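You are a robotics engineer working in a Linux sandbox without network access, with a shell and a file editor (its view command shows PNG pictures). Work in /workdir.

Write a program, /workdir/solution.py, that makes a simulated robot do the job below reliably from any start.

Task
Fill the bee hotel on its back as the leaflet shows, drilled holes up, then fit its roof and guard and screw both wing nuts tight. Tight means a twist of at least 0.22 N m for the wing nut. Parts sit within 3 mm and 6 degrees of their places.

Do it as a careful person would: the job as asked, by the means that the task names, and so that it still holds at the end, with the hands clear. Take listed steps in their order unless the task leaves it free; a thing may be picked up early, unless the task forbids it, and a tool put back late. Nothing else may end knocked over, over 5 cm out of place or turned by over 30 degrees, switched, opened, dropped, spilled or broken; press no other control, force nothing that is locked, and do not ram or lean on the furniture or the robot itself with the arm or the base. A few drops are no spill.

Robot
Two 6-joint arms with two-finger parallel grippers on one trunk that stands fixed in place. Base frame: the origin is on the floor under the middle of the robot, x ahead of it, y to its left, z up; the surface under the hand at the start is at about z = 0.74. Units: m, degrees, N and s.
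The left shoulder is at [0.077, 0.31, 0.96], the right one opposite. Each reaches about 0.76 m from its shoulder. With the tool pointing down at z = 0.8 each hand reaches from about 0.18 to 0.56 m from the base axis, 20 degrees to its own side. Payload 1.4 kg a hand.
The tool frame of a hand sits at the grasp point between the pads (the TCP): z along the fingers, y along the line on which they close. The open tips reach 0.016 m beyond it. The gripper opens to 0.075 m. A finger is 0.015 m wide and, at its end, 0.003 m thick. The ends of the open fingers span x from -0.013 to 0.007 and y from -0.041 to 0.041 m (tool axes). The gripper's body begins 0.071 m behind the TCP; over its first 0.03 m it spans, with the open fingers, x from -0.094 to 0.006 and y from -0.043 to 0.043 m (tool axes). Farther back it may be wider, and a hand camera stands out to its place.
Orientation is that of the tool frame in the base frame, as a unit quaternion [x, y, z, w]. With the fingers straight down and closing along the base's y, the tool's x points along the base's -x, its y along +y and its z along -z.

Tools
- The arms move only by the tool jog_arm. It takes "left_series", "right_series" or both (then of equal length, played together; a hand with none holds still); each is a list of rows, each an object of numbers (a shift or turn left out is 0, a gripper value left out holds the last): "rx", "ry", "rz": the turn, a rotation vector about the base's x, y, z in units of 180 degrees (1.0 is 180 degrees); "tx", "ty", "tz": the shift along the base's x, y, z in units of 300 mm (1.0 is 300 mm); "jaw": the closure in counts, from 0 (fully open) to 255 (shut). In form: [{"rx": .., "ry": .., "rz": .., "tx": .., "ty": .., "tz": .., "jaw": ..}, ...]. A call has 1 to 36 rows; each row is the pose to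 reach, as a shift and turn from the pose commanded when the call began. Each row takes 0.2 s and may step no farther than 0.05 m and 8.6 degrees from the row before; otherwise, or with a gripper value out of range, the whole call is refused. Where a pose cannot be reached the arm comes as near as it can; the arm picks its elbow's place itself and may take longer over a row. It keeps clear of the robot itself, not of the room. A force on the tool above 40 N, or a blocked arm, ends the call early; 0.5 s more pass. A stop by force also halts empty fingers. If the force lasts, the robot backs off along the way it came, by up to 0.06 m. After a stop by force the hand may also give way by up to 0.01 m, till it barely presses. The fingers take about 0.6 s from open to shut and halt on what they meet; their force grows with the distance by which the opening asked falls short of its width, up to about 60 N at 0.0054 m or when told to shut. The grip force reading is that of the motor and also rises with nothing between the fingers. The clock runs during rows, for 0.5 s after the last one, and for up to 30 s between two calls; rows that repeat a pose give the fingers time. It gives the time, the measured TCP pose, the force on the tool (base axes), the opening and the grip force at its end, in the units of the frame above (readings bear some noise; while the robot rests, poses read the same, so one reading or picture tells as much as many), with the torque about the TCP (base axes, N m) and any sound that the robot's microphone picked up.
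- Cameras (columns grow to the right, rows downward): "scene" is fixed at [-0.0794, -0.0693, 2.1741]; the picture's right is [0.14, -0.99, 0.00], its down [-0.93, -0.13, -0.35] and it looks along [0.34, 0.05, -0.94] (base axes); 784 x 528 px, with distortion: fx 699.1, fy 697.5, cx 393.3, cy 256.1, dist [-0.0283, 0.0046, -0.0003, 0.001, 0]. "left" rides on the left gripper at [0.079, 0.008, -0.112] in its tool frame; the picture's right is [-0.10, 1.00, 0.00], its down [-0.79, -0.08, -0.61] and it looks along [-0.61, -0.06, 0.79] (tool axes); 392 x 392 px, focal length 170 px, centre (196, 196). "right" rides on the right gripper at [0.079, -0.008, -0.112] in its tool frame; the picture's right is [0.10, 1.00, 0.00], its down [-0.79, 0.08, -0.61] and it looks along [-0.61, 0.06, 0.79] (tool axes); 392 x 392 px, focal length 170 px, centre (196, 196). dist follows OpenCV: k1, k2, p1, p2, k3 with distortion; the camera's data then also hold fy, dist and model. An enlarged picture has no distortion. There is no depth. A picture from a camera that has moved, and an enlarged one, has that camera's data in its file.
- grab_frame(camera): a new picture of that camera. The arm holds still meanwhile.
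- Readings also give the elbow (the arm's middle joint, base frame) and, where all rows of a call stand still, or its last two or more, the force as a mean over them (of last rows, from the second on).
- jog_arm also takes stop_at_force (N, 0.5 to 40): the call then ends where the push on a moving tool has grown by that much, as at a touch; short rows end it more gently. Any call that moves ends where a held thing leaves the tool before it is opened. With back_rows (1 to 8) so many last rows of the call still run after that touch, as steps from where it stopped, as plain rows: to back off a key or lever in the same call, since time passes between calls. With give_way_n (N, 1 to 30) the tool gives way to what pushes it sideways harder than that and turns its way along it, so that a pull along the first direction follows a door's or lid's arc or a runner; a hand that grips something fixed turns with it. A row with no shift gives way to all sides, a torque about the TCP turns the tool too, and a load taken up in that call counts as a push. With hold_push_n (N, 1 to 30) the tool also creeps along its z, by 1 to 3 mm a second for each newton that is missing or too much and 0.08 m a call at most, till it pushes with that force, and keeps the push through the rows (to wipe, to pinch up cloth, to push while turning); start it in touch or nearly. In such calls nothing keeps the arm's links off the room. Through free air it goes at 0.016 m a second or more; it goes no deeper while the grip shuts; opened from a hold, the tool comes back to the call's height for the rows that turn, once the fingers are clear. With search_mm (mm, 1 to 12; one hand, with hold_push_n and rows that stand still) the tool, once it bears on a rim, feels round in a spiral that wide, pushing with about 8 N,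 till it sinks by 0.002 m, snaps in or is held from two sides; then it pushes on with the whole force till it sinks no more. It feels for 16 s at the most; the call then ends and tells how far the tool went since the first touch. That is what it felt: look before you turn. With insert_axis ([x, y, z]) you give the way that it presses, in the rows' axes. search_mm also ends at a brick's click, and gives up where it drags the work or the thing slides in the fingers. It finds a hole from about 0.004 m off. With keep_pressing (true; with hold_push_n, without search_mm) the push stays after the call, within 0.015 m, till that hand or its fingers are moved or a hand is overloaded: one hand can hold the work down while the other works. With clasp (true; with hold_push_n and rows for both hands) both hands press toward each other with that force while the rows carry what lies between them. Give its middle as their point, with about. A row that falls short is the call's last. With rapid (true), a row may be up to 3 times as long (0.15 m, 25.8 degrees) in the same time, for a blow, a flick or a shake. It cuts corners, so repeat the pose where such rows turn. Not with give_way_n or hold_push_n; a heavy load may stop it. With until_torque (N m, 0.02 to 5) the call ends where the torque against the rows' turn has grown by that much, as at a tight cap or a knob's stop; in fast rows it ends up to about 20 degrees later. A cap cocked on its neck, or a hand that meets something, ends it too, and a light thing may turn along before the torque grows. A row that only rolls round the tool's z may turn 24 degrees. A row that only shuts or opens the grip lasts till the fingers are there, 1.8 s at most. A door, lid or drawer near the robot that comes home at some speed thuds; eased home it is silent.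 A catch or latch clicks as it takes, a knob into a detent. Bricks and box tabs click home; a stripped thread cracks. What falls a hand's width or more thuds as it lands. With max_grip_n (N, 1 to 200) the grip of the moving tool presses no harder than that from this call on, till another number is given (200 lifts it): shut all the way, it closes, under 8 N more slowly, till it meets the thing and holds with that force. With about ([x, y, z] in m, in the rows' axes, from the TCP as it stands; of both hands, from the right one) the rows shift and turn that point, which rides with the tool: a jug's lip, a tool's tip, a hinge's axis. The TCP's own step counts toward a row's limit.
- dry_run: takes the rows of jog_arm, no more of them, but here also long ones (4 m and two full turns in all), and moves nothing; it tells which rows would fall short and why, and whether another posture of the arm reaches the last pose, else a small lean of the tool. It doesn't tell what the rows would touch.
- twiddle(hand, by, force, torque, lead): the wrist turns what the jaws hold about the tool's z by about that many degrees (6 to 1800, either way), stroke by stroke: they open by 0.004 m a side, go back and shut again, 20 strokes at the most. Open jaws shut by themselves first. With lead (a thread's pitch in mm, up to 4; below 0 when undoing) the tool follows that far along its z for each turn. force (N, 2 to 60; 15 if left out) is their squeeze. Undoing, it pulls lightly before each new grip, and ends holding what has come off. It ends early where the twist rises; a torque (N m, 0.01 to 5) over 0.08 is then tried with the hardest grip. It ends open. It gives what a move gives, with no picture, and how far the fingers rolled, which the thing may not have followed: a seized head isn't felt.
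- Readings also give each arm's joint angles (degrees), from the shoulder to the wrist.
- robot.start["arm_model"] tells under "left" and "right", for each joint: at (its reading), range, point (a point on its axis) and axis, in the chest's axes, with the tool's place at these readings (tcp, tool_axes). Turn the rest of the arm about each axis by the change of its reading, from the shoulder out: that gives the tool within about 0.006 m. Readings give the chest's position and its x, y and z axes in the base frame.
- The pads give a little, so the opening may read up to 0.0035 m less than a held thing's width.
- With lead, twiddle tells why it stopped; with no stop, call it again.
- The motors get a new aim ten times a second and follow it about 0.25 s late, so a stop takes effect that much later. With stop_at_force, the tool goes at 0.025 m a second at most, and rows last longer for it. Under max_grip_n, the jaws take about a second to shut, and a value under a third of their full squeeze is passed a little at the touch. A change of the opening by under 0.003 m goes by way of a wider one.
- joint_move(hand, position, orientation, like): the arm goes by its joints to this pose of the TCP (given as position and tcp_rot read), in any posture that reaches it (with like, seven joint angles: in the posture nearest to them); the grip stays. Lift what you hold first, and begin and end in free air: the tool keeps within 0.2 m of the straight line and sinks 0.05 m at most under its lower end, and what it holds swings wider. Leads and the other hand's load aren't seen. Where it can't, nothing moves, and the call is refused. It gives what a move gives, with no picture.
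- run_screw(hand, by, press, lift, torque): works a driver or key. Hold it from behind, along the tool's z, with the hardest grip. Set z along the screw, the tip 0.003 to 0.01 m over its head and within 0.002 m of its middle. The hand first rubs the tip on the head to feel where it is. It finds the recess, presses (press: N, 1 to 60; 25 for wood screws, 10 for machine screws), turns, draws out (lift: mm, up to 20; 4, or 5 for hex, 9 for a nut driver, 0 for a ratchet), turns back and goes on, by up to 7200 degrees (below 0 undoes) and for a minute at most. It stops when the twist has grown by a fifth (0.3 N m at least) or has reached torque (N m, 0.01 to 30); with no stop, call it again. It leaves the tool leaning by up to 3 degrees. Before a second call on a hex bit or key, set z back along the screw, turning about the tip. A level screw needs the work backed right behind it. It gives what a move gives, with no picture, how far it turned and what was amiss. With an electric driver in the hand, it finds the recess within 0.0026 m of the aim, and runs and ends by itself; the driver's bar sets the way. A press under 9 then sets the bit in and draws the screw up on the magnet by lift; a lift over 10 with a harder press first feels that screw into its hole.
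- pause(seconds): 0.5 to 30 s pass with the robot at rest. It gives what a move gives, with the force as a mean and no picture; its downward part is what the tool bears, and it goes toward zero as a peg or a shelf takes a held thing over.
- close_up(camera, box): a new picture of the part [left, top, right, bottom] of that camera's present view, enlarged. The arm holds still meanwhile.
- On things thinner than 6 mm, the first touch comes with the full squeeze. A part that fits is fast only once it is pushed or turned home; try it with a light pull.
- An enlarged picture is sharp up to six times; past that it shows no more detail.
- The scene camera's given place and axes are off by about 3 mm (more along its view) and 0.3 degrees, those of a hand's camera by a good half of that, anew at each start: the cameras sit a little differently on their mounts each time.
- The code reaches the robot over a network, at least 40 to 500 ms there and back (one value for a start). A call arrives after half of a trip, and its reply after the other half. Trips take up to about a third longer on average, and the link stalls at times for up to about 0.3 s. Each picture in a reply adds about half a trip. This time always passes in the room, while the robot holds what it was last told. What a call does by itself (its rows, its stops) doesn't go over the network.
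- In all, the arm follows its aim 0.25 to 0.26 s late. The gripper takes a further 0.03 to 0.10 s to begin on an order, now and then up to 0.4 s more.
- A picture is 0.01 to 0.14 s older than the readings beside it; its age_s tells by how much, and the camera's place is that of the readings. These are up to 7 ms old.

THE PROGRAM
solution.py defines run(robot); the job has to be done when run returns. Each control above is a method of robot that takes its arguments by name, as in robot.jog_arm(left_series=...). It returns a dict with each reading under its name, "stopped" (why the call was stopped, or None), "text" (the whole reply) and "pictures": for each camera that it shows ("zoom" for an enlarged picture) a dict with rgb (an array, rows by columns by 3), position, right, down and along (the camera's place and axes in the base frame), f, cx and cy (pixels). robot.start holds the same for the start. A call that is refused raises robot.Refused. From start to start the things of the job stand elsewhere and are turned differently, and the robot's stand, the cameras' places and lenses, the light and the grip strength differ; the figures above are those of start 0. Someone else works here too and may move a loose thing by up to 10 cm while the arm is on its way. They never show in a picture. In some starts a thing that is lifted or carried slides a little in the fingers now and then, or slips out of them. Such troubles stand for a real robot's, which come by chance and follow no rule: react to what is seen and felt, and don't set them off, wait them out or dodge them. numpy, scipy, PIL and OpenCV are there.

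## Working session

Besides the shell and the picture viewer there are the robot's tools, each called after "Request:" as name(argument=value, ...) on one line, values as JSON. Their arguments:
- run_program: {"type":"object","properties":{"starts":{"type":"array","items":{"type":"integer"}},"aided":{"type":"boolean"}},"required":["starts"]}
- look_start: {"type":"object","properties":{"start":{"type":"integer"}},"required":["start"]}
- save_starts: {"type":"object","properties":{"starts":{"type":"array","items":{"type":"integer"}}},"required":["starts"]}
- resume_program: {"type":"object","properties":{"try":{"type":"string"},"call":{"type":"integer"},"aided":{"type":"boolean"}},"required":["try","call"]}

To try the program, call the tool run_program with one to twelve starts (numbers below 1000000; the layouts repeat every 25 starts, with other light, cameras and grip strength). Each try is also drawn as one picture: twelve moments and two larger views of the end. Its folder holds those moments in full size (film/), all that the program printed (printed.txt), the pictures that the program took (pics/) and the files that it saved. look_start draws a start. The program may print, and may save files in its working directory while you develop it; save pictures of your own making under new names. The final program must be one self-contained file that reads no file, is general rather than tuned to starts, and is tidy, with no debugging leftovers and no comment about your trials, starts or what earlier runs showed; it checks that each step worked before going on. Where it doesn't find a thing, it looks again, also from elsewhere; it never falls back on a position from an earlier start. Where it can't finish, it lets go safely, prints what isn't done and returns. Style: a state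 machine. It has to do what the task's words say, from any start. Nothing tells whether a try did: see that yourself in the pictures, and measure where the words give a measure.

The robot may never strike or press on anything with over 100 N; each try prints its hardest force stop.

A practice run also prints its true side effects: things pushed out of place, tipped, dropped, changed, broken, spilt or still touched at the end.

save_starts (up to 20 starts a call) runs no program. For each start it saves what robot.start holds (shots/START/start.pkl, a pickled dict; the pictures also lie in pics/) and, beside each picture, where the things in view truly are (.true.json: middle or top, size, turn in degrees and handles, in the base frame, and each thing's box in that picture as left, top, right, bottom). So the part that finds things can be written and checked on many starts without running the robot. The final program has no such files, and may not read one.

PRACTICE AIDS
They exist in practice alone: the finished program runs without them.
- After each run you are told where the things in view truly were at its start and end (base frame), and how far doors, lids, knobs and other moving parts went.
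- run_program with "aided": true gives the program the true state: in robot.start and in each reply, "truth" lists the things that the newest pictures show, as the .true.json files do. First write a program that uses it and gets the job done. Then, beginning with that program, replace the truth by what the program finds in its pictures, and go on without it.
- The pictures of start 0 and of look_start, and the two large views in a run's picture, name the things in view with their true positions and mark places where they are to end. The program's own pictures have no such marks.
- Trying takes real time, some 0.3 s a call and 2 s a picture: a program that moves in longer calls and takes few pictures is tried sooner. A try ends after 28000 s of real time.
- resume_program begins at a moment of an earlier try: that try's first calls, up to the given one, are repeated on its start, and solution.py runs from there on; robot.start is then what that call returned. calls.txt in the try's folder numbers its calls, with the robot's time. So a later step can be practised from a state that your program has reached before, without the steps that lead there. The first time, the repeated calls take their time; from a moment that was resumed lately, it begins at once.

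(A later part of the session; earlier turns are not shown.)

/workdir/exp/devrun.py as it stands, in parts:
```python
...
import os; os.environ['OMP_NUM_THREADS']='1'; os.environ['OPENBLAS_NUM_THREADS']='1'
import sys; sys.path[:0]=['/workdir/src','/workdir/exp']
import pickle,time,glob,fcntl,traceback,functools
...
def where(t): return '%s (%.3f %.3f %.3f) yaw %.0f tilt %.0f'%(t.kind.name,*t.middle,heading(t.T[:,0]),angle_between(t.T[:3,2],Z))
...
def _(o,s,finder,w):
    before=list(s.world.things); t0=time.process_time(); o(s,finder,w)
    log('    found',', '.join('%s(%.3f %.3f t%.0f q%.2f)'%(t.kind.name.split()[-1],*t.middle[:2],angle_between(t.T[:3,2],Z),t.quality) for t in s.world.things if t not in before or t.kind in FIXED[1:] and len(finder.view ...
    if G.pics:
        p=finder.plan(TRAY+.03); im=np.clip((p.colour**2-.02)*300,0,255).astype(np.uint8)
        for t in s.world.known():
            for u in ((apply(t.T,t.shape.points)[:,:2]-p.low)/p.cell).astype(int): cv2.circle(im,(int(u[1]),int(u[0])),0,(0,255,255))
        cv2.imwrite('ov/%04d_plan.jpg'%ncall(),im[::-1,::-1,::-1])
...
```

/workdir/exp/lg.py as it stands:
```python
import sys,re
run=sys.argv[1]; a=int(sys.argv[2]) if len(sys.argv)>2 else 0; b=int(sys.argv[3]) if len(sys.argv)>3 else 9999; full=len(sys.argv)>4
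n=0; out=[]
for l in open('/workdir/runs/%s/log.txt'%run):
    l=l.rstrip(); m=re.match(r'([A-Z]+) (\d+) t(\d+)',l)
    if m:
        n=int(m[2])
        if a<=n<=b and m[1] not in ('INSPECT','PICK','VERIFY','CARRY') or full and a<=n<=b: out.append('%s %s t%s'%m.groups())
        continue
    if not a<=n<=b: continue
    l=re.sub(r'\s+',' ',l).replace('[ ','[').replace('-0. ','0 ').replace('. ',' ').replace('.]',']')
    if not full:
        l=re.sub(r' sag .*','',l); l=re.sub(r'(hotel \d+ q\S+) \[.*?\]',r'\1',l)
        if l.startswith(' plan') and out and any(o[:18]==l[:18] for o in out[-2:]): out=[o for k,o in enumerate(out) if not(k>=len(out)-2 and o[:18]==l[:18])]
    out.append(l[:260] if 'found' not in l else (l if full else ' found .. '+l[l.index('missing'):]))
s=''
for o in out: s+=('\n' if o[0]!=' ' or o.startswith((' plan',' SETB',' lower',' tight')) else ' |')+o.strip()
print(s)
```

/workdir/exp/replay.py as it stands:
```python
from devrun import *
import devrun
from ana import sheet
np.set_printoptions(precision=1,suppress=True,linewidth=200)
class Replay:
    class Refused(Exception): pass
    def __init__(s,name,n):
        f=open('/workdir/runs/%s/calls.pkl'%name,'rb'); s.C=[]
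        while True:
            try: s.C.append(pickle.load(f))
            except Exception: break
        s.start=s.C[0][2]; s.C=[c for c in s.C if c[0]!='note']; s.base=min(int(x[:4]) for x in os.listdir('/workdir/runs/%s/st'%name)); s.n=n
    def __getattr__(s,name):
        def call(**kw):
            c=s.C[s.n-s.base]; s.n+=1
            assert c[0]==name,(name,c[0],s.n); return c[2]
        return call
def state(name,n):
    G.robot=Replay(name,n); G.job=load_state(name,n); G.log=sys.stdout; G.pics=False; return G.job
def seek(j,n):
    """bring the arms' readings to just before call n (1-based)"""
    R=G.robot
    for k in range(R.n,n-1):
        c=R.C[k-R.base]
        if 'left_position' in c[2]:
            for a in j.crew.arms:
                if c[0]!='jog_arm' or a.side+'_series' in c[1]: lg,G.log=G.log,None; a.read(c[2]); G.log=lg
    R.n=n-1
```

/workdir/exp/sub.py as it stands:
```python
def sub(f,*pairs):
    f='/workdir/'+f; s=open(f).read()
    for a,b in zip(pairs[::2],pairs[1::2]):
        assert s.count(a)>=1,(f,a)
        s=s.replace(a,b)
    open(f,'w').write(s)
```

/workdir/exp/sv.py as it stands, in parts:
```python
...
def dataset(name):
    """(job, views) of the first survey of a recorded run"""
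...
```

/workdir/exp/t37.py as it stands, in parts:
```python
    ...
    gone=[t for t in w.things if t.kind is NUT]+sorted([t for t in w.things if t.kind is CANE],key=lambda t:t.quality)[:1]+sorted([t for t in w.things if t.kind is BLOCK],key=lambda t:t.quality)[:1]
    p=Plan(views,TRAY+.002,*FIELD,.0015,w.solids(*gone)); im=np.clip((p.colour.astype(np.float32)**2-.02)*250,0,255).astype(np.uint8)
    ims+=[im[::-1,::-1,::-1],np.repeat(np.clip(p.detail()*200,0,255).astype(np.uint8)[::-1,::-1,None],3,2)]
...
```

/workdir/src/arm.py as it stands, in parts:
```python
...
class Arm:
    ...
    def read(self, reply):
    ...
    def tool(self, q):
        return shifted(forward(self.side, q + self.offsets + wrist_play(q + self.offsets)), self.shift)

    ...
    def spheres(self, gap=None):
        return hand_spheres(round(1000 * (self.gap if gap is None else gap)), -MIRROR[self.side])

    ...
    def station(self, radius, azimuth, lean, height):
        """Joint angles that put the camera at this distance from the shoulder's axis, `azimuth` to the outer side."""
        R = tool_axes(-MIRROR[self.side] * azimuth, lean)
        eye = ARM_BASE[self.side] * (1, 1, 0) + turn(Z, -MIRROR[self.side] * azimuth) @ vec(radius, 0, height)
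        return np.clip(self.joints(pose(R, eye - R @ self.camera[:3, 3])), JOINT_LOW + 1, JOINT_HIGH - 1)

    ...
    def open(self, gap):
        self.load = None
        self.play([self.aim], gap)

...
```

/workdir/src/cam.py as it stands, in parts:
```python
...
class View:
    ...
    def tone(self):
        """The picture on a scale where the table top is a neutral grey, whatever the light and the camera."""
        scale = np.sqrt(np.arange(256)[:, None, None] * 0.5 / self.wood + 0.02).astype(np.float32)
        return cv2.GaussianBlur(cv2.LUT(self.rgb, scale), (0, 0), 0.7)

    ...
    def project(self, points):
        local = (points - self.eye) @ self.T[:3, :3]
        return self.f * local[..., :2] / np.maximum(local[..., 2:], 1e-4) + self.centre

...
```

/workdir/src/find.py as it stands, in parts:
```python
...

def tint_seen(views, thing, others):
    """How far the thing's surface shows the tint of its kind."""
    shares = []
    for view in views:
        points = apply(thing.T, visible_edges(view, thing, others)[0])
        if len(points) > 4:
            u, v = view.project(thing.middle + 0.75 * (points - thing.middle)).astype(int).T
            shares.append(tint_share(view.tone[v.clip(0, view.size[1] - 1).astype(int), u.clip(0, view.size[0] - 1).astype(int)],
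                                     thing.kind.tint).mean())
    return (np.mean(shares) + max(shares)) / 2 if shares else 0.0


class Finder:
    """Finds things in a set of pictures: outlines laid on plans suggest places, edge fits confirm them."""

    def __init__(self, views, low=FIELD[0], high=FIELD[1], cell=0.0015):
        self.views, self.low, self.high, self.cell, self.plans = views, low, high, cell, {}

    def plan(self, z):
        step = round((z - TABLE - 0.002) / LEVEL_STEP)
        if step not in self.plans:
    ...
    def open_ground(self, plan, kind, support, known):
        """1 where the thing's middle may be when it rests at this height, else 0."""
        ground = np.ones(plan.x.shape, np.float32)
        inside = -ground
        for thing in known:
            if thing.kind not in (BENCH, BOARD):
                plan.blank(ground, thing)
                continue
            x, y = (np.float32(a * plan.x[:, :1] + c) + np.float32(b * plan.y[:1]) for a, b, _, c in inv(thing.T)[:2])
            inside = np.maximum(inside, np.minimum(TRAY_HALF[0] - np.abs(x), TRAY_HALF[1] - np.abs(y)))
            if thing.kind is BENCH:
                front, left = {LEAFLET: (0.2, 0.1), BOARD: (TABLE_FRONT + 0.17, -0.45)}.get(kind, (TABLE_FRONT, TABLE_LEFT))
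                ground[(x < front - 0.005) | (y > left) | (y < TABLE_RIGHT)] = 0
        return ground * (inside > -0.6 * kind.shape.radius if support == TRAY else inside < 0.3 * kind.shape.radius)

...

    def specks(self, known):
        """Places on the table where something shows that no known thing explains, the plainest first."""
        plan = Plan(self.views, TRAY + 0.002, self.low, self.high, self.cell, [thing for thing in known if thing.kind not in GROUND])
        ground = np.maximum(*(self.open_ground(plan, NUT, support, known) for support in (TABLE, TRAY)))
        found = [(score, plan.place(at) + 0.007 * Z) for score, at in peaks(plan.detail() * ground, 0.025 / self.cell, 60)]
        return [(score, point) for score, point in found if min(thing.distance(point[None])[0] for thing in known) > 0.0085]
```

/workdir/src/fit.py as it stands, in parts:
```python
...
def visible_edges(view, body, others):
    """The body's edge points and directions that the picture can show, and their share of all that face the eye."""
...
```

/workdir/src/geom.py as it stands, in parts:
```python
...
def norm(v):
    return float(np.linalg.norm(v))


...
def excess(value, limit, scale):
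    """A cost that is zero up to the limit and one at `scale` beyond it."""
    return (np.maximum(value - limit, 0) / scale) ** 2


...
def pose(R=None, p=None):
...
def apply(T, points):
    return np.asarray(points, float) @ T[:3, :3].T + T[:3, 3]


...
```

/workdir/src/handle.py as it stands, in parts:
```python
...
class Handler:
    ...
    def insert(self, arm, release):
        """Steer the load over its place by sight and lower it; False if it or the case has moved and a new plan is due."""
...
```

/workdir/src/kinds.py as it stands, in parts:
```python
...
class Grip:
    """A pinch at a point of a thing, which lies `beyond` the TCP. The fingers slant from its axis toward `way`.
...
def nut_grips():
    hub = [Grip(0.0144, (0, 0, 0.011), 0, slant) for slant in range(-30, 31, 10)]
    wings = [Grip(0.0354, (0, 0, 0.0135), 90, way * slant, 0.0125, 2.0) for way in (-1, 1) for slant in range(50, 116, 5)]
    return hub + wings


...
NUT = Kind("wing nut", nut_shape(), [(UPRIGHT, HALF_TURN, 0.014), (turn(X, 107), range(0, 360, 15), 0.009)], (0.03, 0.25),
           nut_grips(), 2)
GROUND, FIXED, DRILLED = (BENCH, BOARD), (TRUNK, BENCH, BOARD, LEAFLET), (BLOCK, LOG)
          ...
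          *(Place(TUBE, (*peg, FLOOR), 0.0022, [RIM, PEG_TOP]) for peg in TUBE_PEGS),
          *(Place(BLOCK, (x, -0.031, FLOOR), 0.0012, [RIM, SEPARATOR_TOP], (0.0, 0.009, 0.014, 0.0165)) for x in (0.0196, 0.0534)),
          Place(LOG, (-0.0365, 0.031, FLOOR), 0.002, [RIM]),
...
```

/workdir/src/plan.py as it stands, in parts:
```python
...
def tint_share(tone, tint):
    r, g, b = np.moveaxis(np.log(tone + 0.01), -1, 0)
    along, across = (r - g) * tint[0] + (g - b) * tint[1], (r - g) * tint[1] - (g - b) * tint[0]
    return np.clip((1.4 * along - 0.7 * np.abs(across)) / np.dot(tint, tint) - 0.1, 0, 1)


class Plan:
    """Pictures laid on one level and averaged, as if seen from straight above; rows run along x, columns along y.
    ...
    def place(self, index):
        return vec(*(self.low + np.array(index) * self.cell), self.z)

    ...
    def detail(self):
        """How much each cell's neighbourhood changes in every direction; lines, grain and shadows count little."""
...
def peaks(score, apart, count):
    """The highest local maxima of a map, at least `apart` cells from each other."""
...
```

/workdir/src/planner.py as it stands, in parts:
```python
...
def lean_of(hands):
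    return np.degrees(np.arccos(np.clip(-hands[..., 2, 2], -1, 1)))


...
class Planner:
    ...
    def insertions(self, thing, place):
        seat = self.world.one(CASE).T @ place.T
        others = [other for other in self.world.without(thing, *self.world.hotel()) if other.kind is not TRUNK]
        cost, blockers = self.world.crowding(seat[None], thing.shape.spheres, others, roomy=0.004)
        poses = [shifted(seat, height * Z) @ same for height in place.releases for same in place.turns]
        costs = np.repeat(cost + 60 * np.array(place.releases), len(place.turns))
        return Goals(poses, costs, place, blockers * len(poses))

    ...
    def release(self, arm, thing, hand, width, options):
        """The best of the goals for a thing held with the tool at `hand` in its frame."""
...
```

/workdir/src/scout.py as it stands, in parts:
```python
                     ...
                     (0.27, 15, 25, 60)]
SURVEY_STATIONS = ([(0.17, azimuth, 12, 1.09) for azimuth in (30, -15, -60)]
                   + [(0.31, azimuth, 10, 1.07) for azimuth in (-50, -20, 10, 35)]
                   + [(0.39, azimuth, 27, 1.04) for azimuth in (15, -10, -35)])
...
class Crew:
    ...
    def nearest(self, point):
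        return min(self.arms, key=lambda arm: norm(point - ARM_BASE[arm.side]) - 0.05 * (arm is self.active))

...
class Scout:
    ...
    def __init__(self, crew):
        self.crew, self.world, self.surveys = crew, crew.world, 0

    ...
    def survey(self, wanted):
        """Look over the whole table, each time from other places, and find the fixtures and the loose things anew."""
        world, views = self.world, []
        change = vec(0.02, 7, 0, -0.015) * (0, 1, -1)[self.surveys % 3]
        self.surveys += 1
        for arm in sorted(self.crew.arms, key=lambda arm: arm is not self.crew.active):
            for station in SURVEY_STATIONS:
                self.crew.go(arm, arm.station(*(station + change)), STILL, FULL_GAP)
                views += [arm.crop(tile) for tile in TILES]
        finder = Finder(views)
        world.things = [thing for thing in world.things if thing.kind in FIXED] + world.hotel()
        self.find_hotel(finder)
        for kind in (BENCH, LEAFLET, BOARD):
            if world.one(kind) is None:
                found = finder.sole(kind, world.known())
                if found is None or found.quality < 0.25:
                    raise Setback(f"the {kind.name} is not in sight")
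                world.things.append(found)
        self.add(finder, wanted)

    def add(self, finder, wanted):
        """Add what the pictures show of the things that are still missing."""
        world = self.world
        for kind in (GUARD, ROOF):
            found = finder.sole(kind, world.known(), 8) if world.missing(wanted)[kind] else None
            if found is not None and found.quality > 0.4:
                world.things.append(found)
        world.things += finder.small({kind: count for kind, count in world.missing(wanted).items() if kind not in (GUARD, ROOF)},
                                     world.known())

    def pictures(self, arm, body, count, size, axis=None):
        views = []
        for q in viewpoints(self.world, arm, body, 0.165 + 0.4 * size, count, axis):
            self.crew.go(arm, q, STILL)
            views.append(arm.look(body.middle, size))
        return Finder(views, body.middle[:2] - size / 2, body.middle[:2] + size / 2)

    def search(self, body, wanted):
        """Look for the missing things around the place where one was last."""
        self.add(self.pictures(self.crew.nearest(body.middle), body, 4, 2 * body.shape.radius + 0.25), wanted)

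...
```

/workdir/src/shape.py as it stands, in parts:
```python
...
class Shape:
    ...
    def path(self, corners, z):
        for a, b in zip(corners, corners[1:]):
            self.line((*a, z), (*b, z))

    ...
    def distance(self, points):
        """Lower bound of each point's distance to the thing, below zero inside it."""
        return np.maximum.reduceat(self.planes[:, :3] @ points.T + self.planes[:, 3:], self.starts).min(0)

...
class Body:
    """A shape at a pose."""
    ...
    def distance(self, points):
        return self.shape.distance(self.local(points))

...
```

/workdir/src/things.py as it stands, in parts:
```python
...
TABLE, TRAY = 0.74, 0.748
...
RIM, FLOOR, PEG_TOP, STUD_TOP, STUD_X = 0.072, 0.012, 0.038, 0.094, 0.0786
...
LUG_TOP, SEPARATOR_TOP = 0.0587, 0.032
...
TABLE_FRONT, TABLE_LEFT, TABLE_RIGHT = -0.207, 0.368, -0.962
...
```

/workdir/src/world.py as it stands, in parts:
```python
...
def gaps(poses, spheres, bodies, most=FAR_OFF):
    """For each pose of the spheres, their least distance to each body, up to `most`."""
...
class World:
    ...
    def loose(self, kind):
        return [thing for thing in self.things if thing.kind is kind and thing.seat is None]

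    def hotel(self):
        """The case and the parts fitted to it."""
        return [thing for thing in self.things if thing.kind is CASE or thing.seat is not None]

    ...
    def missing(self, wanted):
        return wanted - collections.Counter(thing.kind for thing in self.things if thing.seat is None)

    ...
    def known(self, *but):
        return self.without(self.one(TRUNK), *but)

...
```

```bash
cd /workdir; cat > /tmp/e5.py <<'EOF'
import sys,re; sys.path.insert(0,'/workdir/exp')
from sub import sub
s=open('/workdir/src/find.py').read()
a=s.index('def tint_seen('); b=s.index('class Finder')
s=s[:a]+'''def tint_seen(views, thing, others):
    """How far the thing's surface shows the tint of its kind; glints count little."""
    shares = []
    for view in views:
        points = apply(thing.T, visible_edges(view, thing, others)[0])
        if len(points) > 4:
            u, v = np.clip(view.project(thing.middle + 0.75 * (points - thing.middle)), 0, view.size - 1).astype(int).T
            weights = np.where(view.tone[v, u].min(1) > 0.76, 0.3, 1.0)
            shares.append(np.average(tint_share(view.tone[v, u], thing.kind.tint), weights=weights))
    return (np.mean(shares) + max(shares)) / 2 if shares else 0.0


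'''+s[b:]
a=s.index('    def specks(')
s=s[:a]+'''    def specks(self, known):
        """Places on the table where something shows besides the known things, the plainest first."""
        plan = Plan(self.views, TRAY + 0.002, self.low, self.high, self.cell, [thing for thing in known if thing.kind not in GROUND])
        ground = np.maximum(*(self.open_ground(plan, NUT, support, known) for support in (TABLE, TRAY)))
        return [plan.place(at) + 0.007 * Z for score, at in peaks(plan.detail() * ground, 0.04 / self.cell, 40) if score > 0.35]
'''
open('/workdir/src/find.py','w').write(s)
sub('src/find.py','(y > left) | (y < TABLE_RIGHT)]','(y > left - 0.02) | (y < TABLE_RIGHT + 0.02)]')
sub('src/scout.py',
'''                world.things.append(found)
        self.add(finder, wanted)
''','''                world.things.append(found)
        self.gather(finder, wanted)

    def gather(self, finder, wanted):
        """Add the missing things that the pictures show, then look closely at the specks that may be the rest."""
        world = self.world
        self.add(finder, wanted)
        looks = 2 + sum(world.missing(wanted).values())
        for point in finder.specks(world.known()) if world.missing(wanted) else ():
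            explained = any(thing.distance(point[None])[0] < 0.0085 for thing in world.known())
            explained |= any(norm((point - speck)[:2]) < 0.015 for speck in self.dismissed)
            if looks and world.missing(wanted) and not explained:
                looks, count = looks - 1, len(world.things)
                self.add(self.pictures(self.crew.nearest(point), Body(NUT.shape, pose(p=point)), 3, 0.13), wanted)
                self.dismissed += [point] * (len(world.things) == count)
''',
'self.crew, self.world, self.surveys = crew, crew.world, 0','self.crew, self.world, self.surveys, self.dismissed = crew, crew.world, 0, []',
'''        world, views = self.world, []
''','''        world, views = self.world, []
        self.dismissed = self.dismissed if self.surveys % 2 else []
''',
'self.add(self.pictures(self.crew.nearest(body.middle), body, 4, 2 * body.shape.radius + 0.25), wanted)','self.gather(self.pictures(self.crew.nearest(body.middle), body, 4, 2 * body.shape.radius + 0.25), wanted)',
'[(0.17, azimuth, 12, 1.09) for azimuth in (30, -15, -60)]','[(0.15, azimuth, 10, 1.09) for azimuth in (40, 5, -30, -62)]')
sub('src/kinds.py','hub = [Grip(0.0144, (0, 0, 0.011), 0, slant) for slant in range(-30, 31, 10)]','hub = [Grip(0.0144, (0, 0, 0.011), 0, slant) for slant in range(-60, 61, 10)]')
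sub('exp/devrun.py','(p.colour**2-.02)','(p.colour.astype(np.float32)**2-.02)')
EOF
python /tmp/e5.py; python - <<'EOF'
import sys; sys.path[:0]=['/workdir/exp']
from sv import *
j,v=dataset('027_start0')
for a in j.crew.arms:
    for st in SURVEY_STATIONS[:4]:
        for ch in (0,1,-1):
            q=a.station(*(st+vec(0.02, 7, 0, -0.015)*ch)); print(a.side,st,ch,q,'room %.3f'%gaps(a.tool(q)[None],a.spheres(),j.world.things[:1],.1)[0,0])
    break
EOF
```

```text
left (0.15, 40, 10, 1.09) 0 [-37.6  -3.5 104.5  70.1  89.5   2.9] room 0.058
left (0.15, 40, 10, 1.09) 1 [-44.6   0.7 103.7  66.6  89.5   2.9] room 0.076
left (0.15, 40, 10, 1.09) -1 [-30.6  -7.6 104.7  73.9  89.5   2.9] room 0.070
left (0.15, 5, 10, 1.09) 0 [ -3.5  -3.6 104.5  70.1  89.4   2. ] room 0.058
left (0.15, 5, 10, 1.09) 1 [-10.5   0.8 103.6  66.6  89.4   2. ] room 0.078
left (0.15, 5, 10, 1.09) -1 [  3.4  -7.7 104.8  73.9  89.4   1.9] room 0.070
left (0.15, -30, 10, 1.09) 0 [ 30.7  -4.1 105.   70.1  89.2   1.2] room 0.058
left (0.15, -30, 10, 1.09) 1 [ 23.8   0.3 104.1  66.6  89.2   1.3] room 0.076
left (0.15, -30, 10, 1.09) -1 [ 37.6  -8.4 105.4  74.   89.2   1.1] room 0.070
left (0.15, -62, 10, 1.09) 0 [ 62.4  -5.  105.8  70.2  89.2   0.9] room 0.058
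left (0.15, -62, 10, 1.09) 1 [ 55.4  -0.5 104.9  66.6  89.2   0.9] room 0.071
left (0.15, -62, 10, 1.09) -1 [ 69.4  -9.2 106.1  74.1  89.2   0.9] room 0.070
```

```bash
cd /workdir; python exp/lg.py 027_start36 345 420 | cut -c1-330; python exp/lg.py 027_start78 395 450 | cut -c1-330
```

```text
 |hotel 352 q0.86 |part 353 q0.74 [0 0.6 -0.2 0 -0.4 0 ]
CHOOSE 353 t690 |again 358 q0.97 2 [-0.3 0 0.4 -0.2 -0.2 -0.8]
plan l drilled block (0.490 0.405 0.771) yaw 1 tilt 15 r0.44 lean 5 skew 0 gap 51 -> spot (0.36 0.47) yaw -60 tilt 0 lean 10 cost 9.4 0.3s |glance 361 q0.69 [2.1 0.4 1.8 -0.3 -0.1 0.8] |grasp 364 [-0.3 -1.1 1.5 0 0.1 -0.3] gap 28.4 of 28.8 |hotel 352 q0.86 load q0.89 [-0.6 -1.6 -1.1 0 -0.5 -0.2]
CHOOSE 371 t731 |again 375 q0.97 2 [-0.6 -0.2 0.4 1.5 1.4 -0.1]
plan l drilled block (0.333 0.517 0.769) yaw -30 tilt 2 r0.35 lean 2 skew 0 gap 51 -> spot (0.36 0.47) yaw -60 tilt 0 lean 0 cost 9.0 0.3s |glance 378 q0.85 [0.2 -0.2 0.2 0 0.4 0 ] |grasp 381 [-0.6 0.5 1.3 0 0 0.2] gap 28.5 of 28.8 |load q0.84 [-0.1 -1.8 -0.5 0.4 0.2 0 ]
CHOOSE 388 t766 |again 392 q0.92 2 [-0.9 -0.1 0.2 1.8 1.6 -0.2]
plan l drilled block (0.332 0.515 0.769) yaw -45 tilt 2 r0.35 lean 2 skew 0 gap 51 -> spot (0.36 0.47) yaw -60 tilt 0 lean 0 cost 9.0 0.3s |glance 395 q0.82 [1 -0.4 0.3 -0.3 0.1 -0.2] |grasp 398 [1.1 -0.5 1.4 0.2 0.1 -0.1] gap 28.4 of 28.8 |load q0.88 [-0.4 -1.7 -0.8 0.1 0 -0.3]
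CHOOSE 405 t798 |again 409 q0.88 2 [-1.2 -0.1 0.8 2.1 1.3 0.4]
plan l drilled block (0.331 0.514 0.770) yaw -45 tilt 2 r0.35 lean 2 skew 0 gap 51 -> spot (0.36 0.47) yaw -60 tilt 0 lean 0 cost 9.0 0.3s |glance 412 q0.84 [0.9 -0.4 -0.4 -0.5 0.4 -0.4] |grasp 415 [0.6 -0.8 0.1 0.1 0.3 -0.2] gap 28.3 of 28.8 |load q0.90 [-0.6 -1.7 -0.9 0.2 0 -0.2]
 |hotel 401 q0.87 |part 402 q0.91 [-0.4 0 1.4 -0.4 -1.2 0.1]
CHOOSE 402 t877 |again 406 q1.01 2 [0 1.4 -0.2 0.2 0.1 0.1]
plan l bamboo cane (0.372 0.423 0.777) yaw 0 tilt 1 r0.33 lean 1 skew 0 gap 40 -> spot (0.40 0.31) yaw 0 tilt 0 lean 0 cost 9.0 1.2s |glance 409 q0.74 [0.1 -1.2 -1.9 0.2 -0.1 0 ] |grasp 412 [-0.6 1 0.9 0.1 -0.1 0.1] gap 15.9 of 18.0 |hotel 401 q0.87 load q0.82 [-0.2 -1 -0.1 -0.4 -0.1 0 ]
CHOOSE 419 t918 |again 423 q0.79 2 [4.6 40.3 20.3 56.9 -72.7 78.9]
plan l drilled block (0.289 0.452 0.772) yaw 88 tilt 12 r0.27 lean 7 skew 0 gap 51 -> spot (0.33 0.55) yaw -45 tilt 0 lean 5 cost 9.1 0.3s |glance 426 q0.74 [-0.1 -0.4 0.8 0.3 0.2 0.1] |grasp 429 [-0.7 0.3 -0.1 -0.1 0 0.1] gap 28.5 of 28.8 |load q0.86 [1.4 -1.1 -0.3 -0.1 1.2 0 ]
CHOOSE 436 t957 |again 440 q0.91 2 [0.4 -0.2 0.2 0.3 0.4 0.5]
plan l drilled block (0.332 0.503 0.769) yaw -75 tilt 0 r0.34 lean 0 skew 0 gap 51 -> spot (0.33 0.55) yaw -45 tilt 0 lean 0 cost 9.0 0.3s |glance 443 q0.86 [0.1 0.4 -0.2 0.5 0.6 -0.6] |grasp 446 [-0.4 1.4 -1.3 -0.2 -0.2 0.4] gap 28.5 of 28.8 |load q0.85 [0.6 -1 0 -0.3 0.1 0 ]
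```

```bash
cd /workdir; cat > exp/t38.py <<'EOF'
from replay import *
for name,n in (('027_start36',388),('027_start78',436)):
    j=state(name,n); w=j.world; print(where(w.one(CASE)),[where(t) for t in w.hotel() if t.kind is BLOCK]); pl=j.places[0]; print(PLACES.index(pl))
    t=j.plan(w.loose(BLOCK)[-1:]); j.thing=None
    for thing in w.loose(BLOCK):
      for arm in j.crew.arms:
        goals=j.planner.insertions(thing,pl); res=[]
        for k,g in enumerate(BLOCK.grips):
            r=j.planner.release(arm,thing,g.T,g.width,[goals])
            if r.T is not None: res.append((round(r.cost+g.cost,1),round(g.width*1e3),round(lean_of(g.T)),round(1e3*(LENGTH-apply(g.T,0.016*Z)[2])),round(1e3*(r.T[2,3]-TABLE-FLOOR))))
        print(arm.side,len(res),sorted(res)[:8])
      break
EOF
python exp/t38.py
```

```text
case (0.387 -0.030 0.789) yaw 90 tilt 0 []
12
left 13 [(np.float64(2.1), 29, 10, 12, 18), (np.float64(2.7), 29, 15, 12, 18), (np.float64(3.1), 29, 10, 13, 18), (np.float64(3.5), 29, 20, 12, 18), (np.float64(3.8), 29, 15, 13, 18), (np.float64(4.5), 29, 25, 11, 18), (np.float64(4.7), 29, 20, 13, 18), (np.float64(4.7), 51, 10, 12, 18)]
right 14 [(np.float64(2.0), 29, 10, 12, 18), (np.float64(2.2), 29, 5, 12, 18), (np.float64(2.6), 29, 15, 12, 18), (np.float64(3.0), 29, 5, 13, 18), (np.float64(3.0), 29, 10, 13, 18), (np.float64(3.5), 29, 20, 12, 18), (np.float64(3.7), 29, 15, 13, 18), (np.float64(4.5), 29, 25, 11, 18)]
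case (0.388 0.002 0.788) yaw 120 tilt 0 ['drilled block (0.409 0.036 0.782) yaw -60 tilt 0']
13
left 8 [(np.float64(2.7), 29, 0, 12, 17), (np.float64(3.2), 29, 5, 12, 17), (np.float64(3.3), 29, 5, 12, 17), (np.float64(3.5), 51, 0, 12, 17), (np.float64(3.8), 29, 10, 12, 17), (np.float64(4.0), 51, 5, 12, 17), (np.float64(4.6), 51, 10, 12, 17), (np.float64(5.5), 51, 5, 12, 17)]
right 5 [(np.float64(4.0), 51, 0, 12, 17), (np.float64(4.1), 29, 10, 12, 17), (np.float64(4.5), 51, 5, 12, 17), (np.float64(5.2), 51, 5, 12, 17), (np.float64(5.3), 51, 10, 12, 17)]
```

```bash
cd /workdir; python - <<'EOF'
import sys; sys.path.insert(0,'exp')
from sub import sub
sub('src/kinds.py',', [RIM, SEPARATOR_TOP], (0.0, 0.009, 0.014, 0.0165))',', [RIM, SEPARATOR_TOP])')
sub('src/planner.py','''        costs = np.repeat(cost + 60 * np.array(place.releases), len(place.turns))
''','''        heights = np.array(place.releases)
        costs = np.repeat(cost + 60 * heights + excess(heights, place.catches[-1] - 0.0035, 0.002), len(place.turns))
''')
EOF
grep -a -E "^[A-Z]+ [0-9]+ t" runs/027_start59/log.txt | awk '{printf "%s:%s:%s ", substr($1,1,4),$2,$3}'; echo; n=$(grep -a "^SCREW" runs/027_start59/log.txt | head -1 | awk '{print $2}'); sed -n "$((n+1)),$((n+24))p" runs/027_start59/calls.txt | cut -c1-110; echo; sed -n "113,135p" runs/027_start59/calls.txt | cut -c1-90
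```

```text
CALI:0:t0 SURV:31:t78 CHOO:112:t164 INSP:112:t164 PICK:119:t209 CARR:127:t226 CHOO:134:t245 INSP:134:t245 PICK:139:t258 CARR:145:t269 VERI:161:t300 CHOO:164:t302 INSP:164:t302 PICK:169:t322 CARR:175:t369 VERI:187:t395 CHOO:190:t396 INSP:190:t396 PICK:194:t406 CARR:200:t421 CHOO:207:t437 INSP:207:t437 PICK:211:t445 CARR:219:t466 CARR:224:t485 VERI:240:t522 CHOO:243:t523 INSP:243:t523 PICK:247:t534 CARR:253:t550 VERI:267:t578 CHOO:270:t580 INSP:270:t580 PICK:274:t589 CARR:280:t603 VERI:291:t625 SCRE:291:t625 CHOO:374:t882 INSP:374:t882 PICK:379:t896 CARR:386:t915 VERI:400:t937 SCRE:400:t937 FINI:483:t1182 END:483:t1182 
292 629.8 s jog_arm
293 635.2 s jog_arm
294 635.6 s close_up
295 636.1 s close_up
296 641.3 s jog_arm
297 641.7 s close_up
298 644.2 s jog_arm
299 647.4 s jog_arm
300 652.3 s jog_arm
301 653.5 s jog_arm
302 657.6 s jog_arm
303 658.8 s jog_arm
304 662.0 s jog_arm
305 668.9 s jog_arm
306 670.3 s jog_arm
307 673.0 s jog_arm
308 674.3 s jog_arm
309 677.5 s jog_arm
310 685.7 s jog_arm
311 686.9 s jog_arm
312 689.6 s jog_arm
313 691.7 s jog_arm
314 695.1 s jog_arm
315 703.3 s jog_arm

113 198.2 s jog_arm
114 202.3 s jog_arm
115 202.4 s close_up
116 205.8 s jog_arm
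117 205.9 s close_up
118 209.0 s jog_arm
119 209.2 s close_up
120 212.1 s jog_arm
121 215.3 s jog_arm
122 218.6 s jog_arm
123 218.7 s close_up
124 221.5 s jog_arm
125 222.6 s jog_arm
126 224.4 s jog_arm
127 226.0 s jog_arm
128 233.4 s jog_arm
129 236.7 s jog_arm
130 236.8 s close_up
131 240.0 s jog_arm
132 241.7 s jog_arm
133 242.7 s jog_arm
134 244.7 s jog_arm
135 250.6 s jog_arm
```

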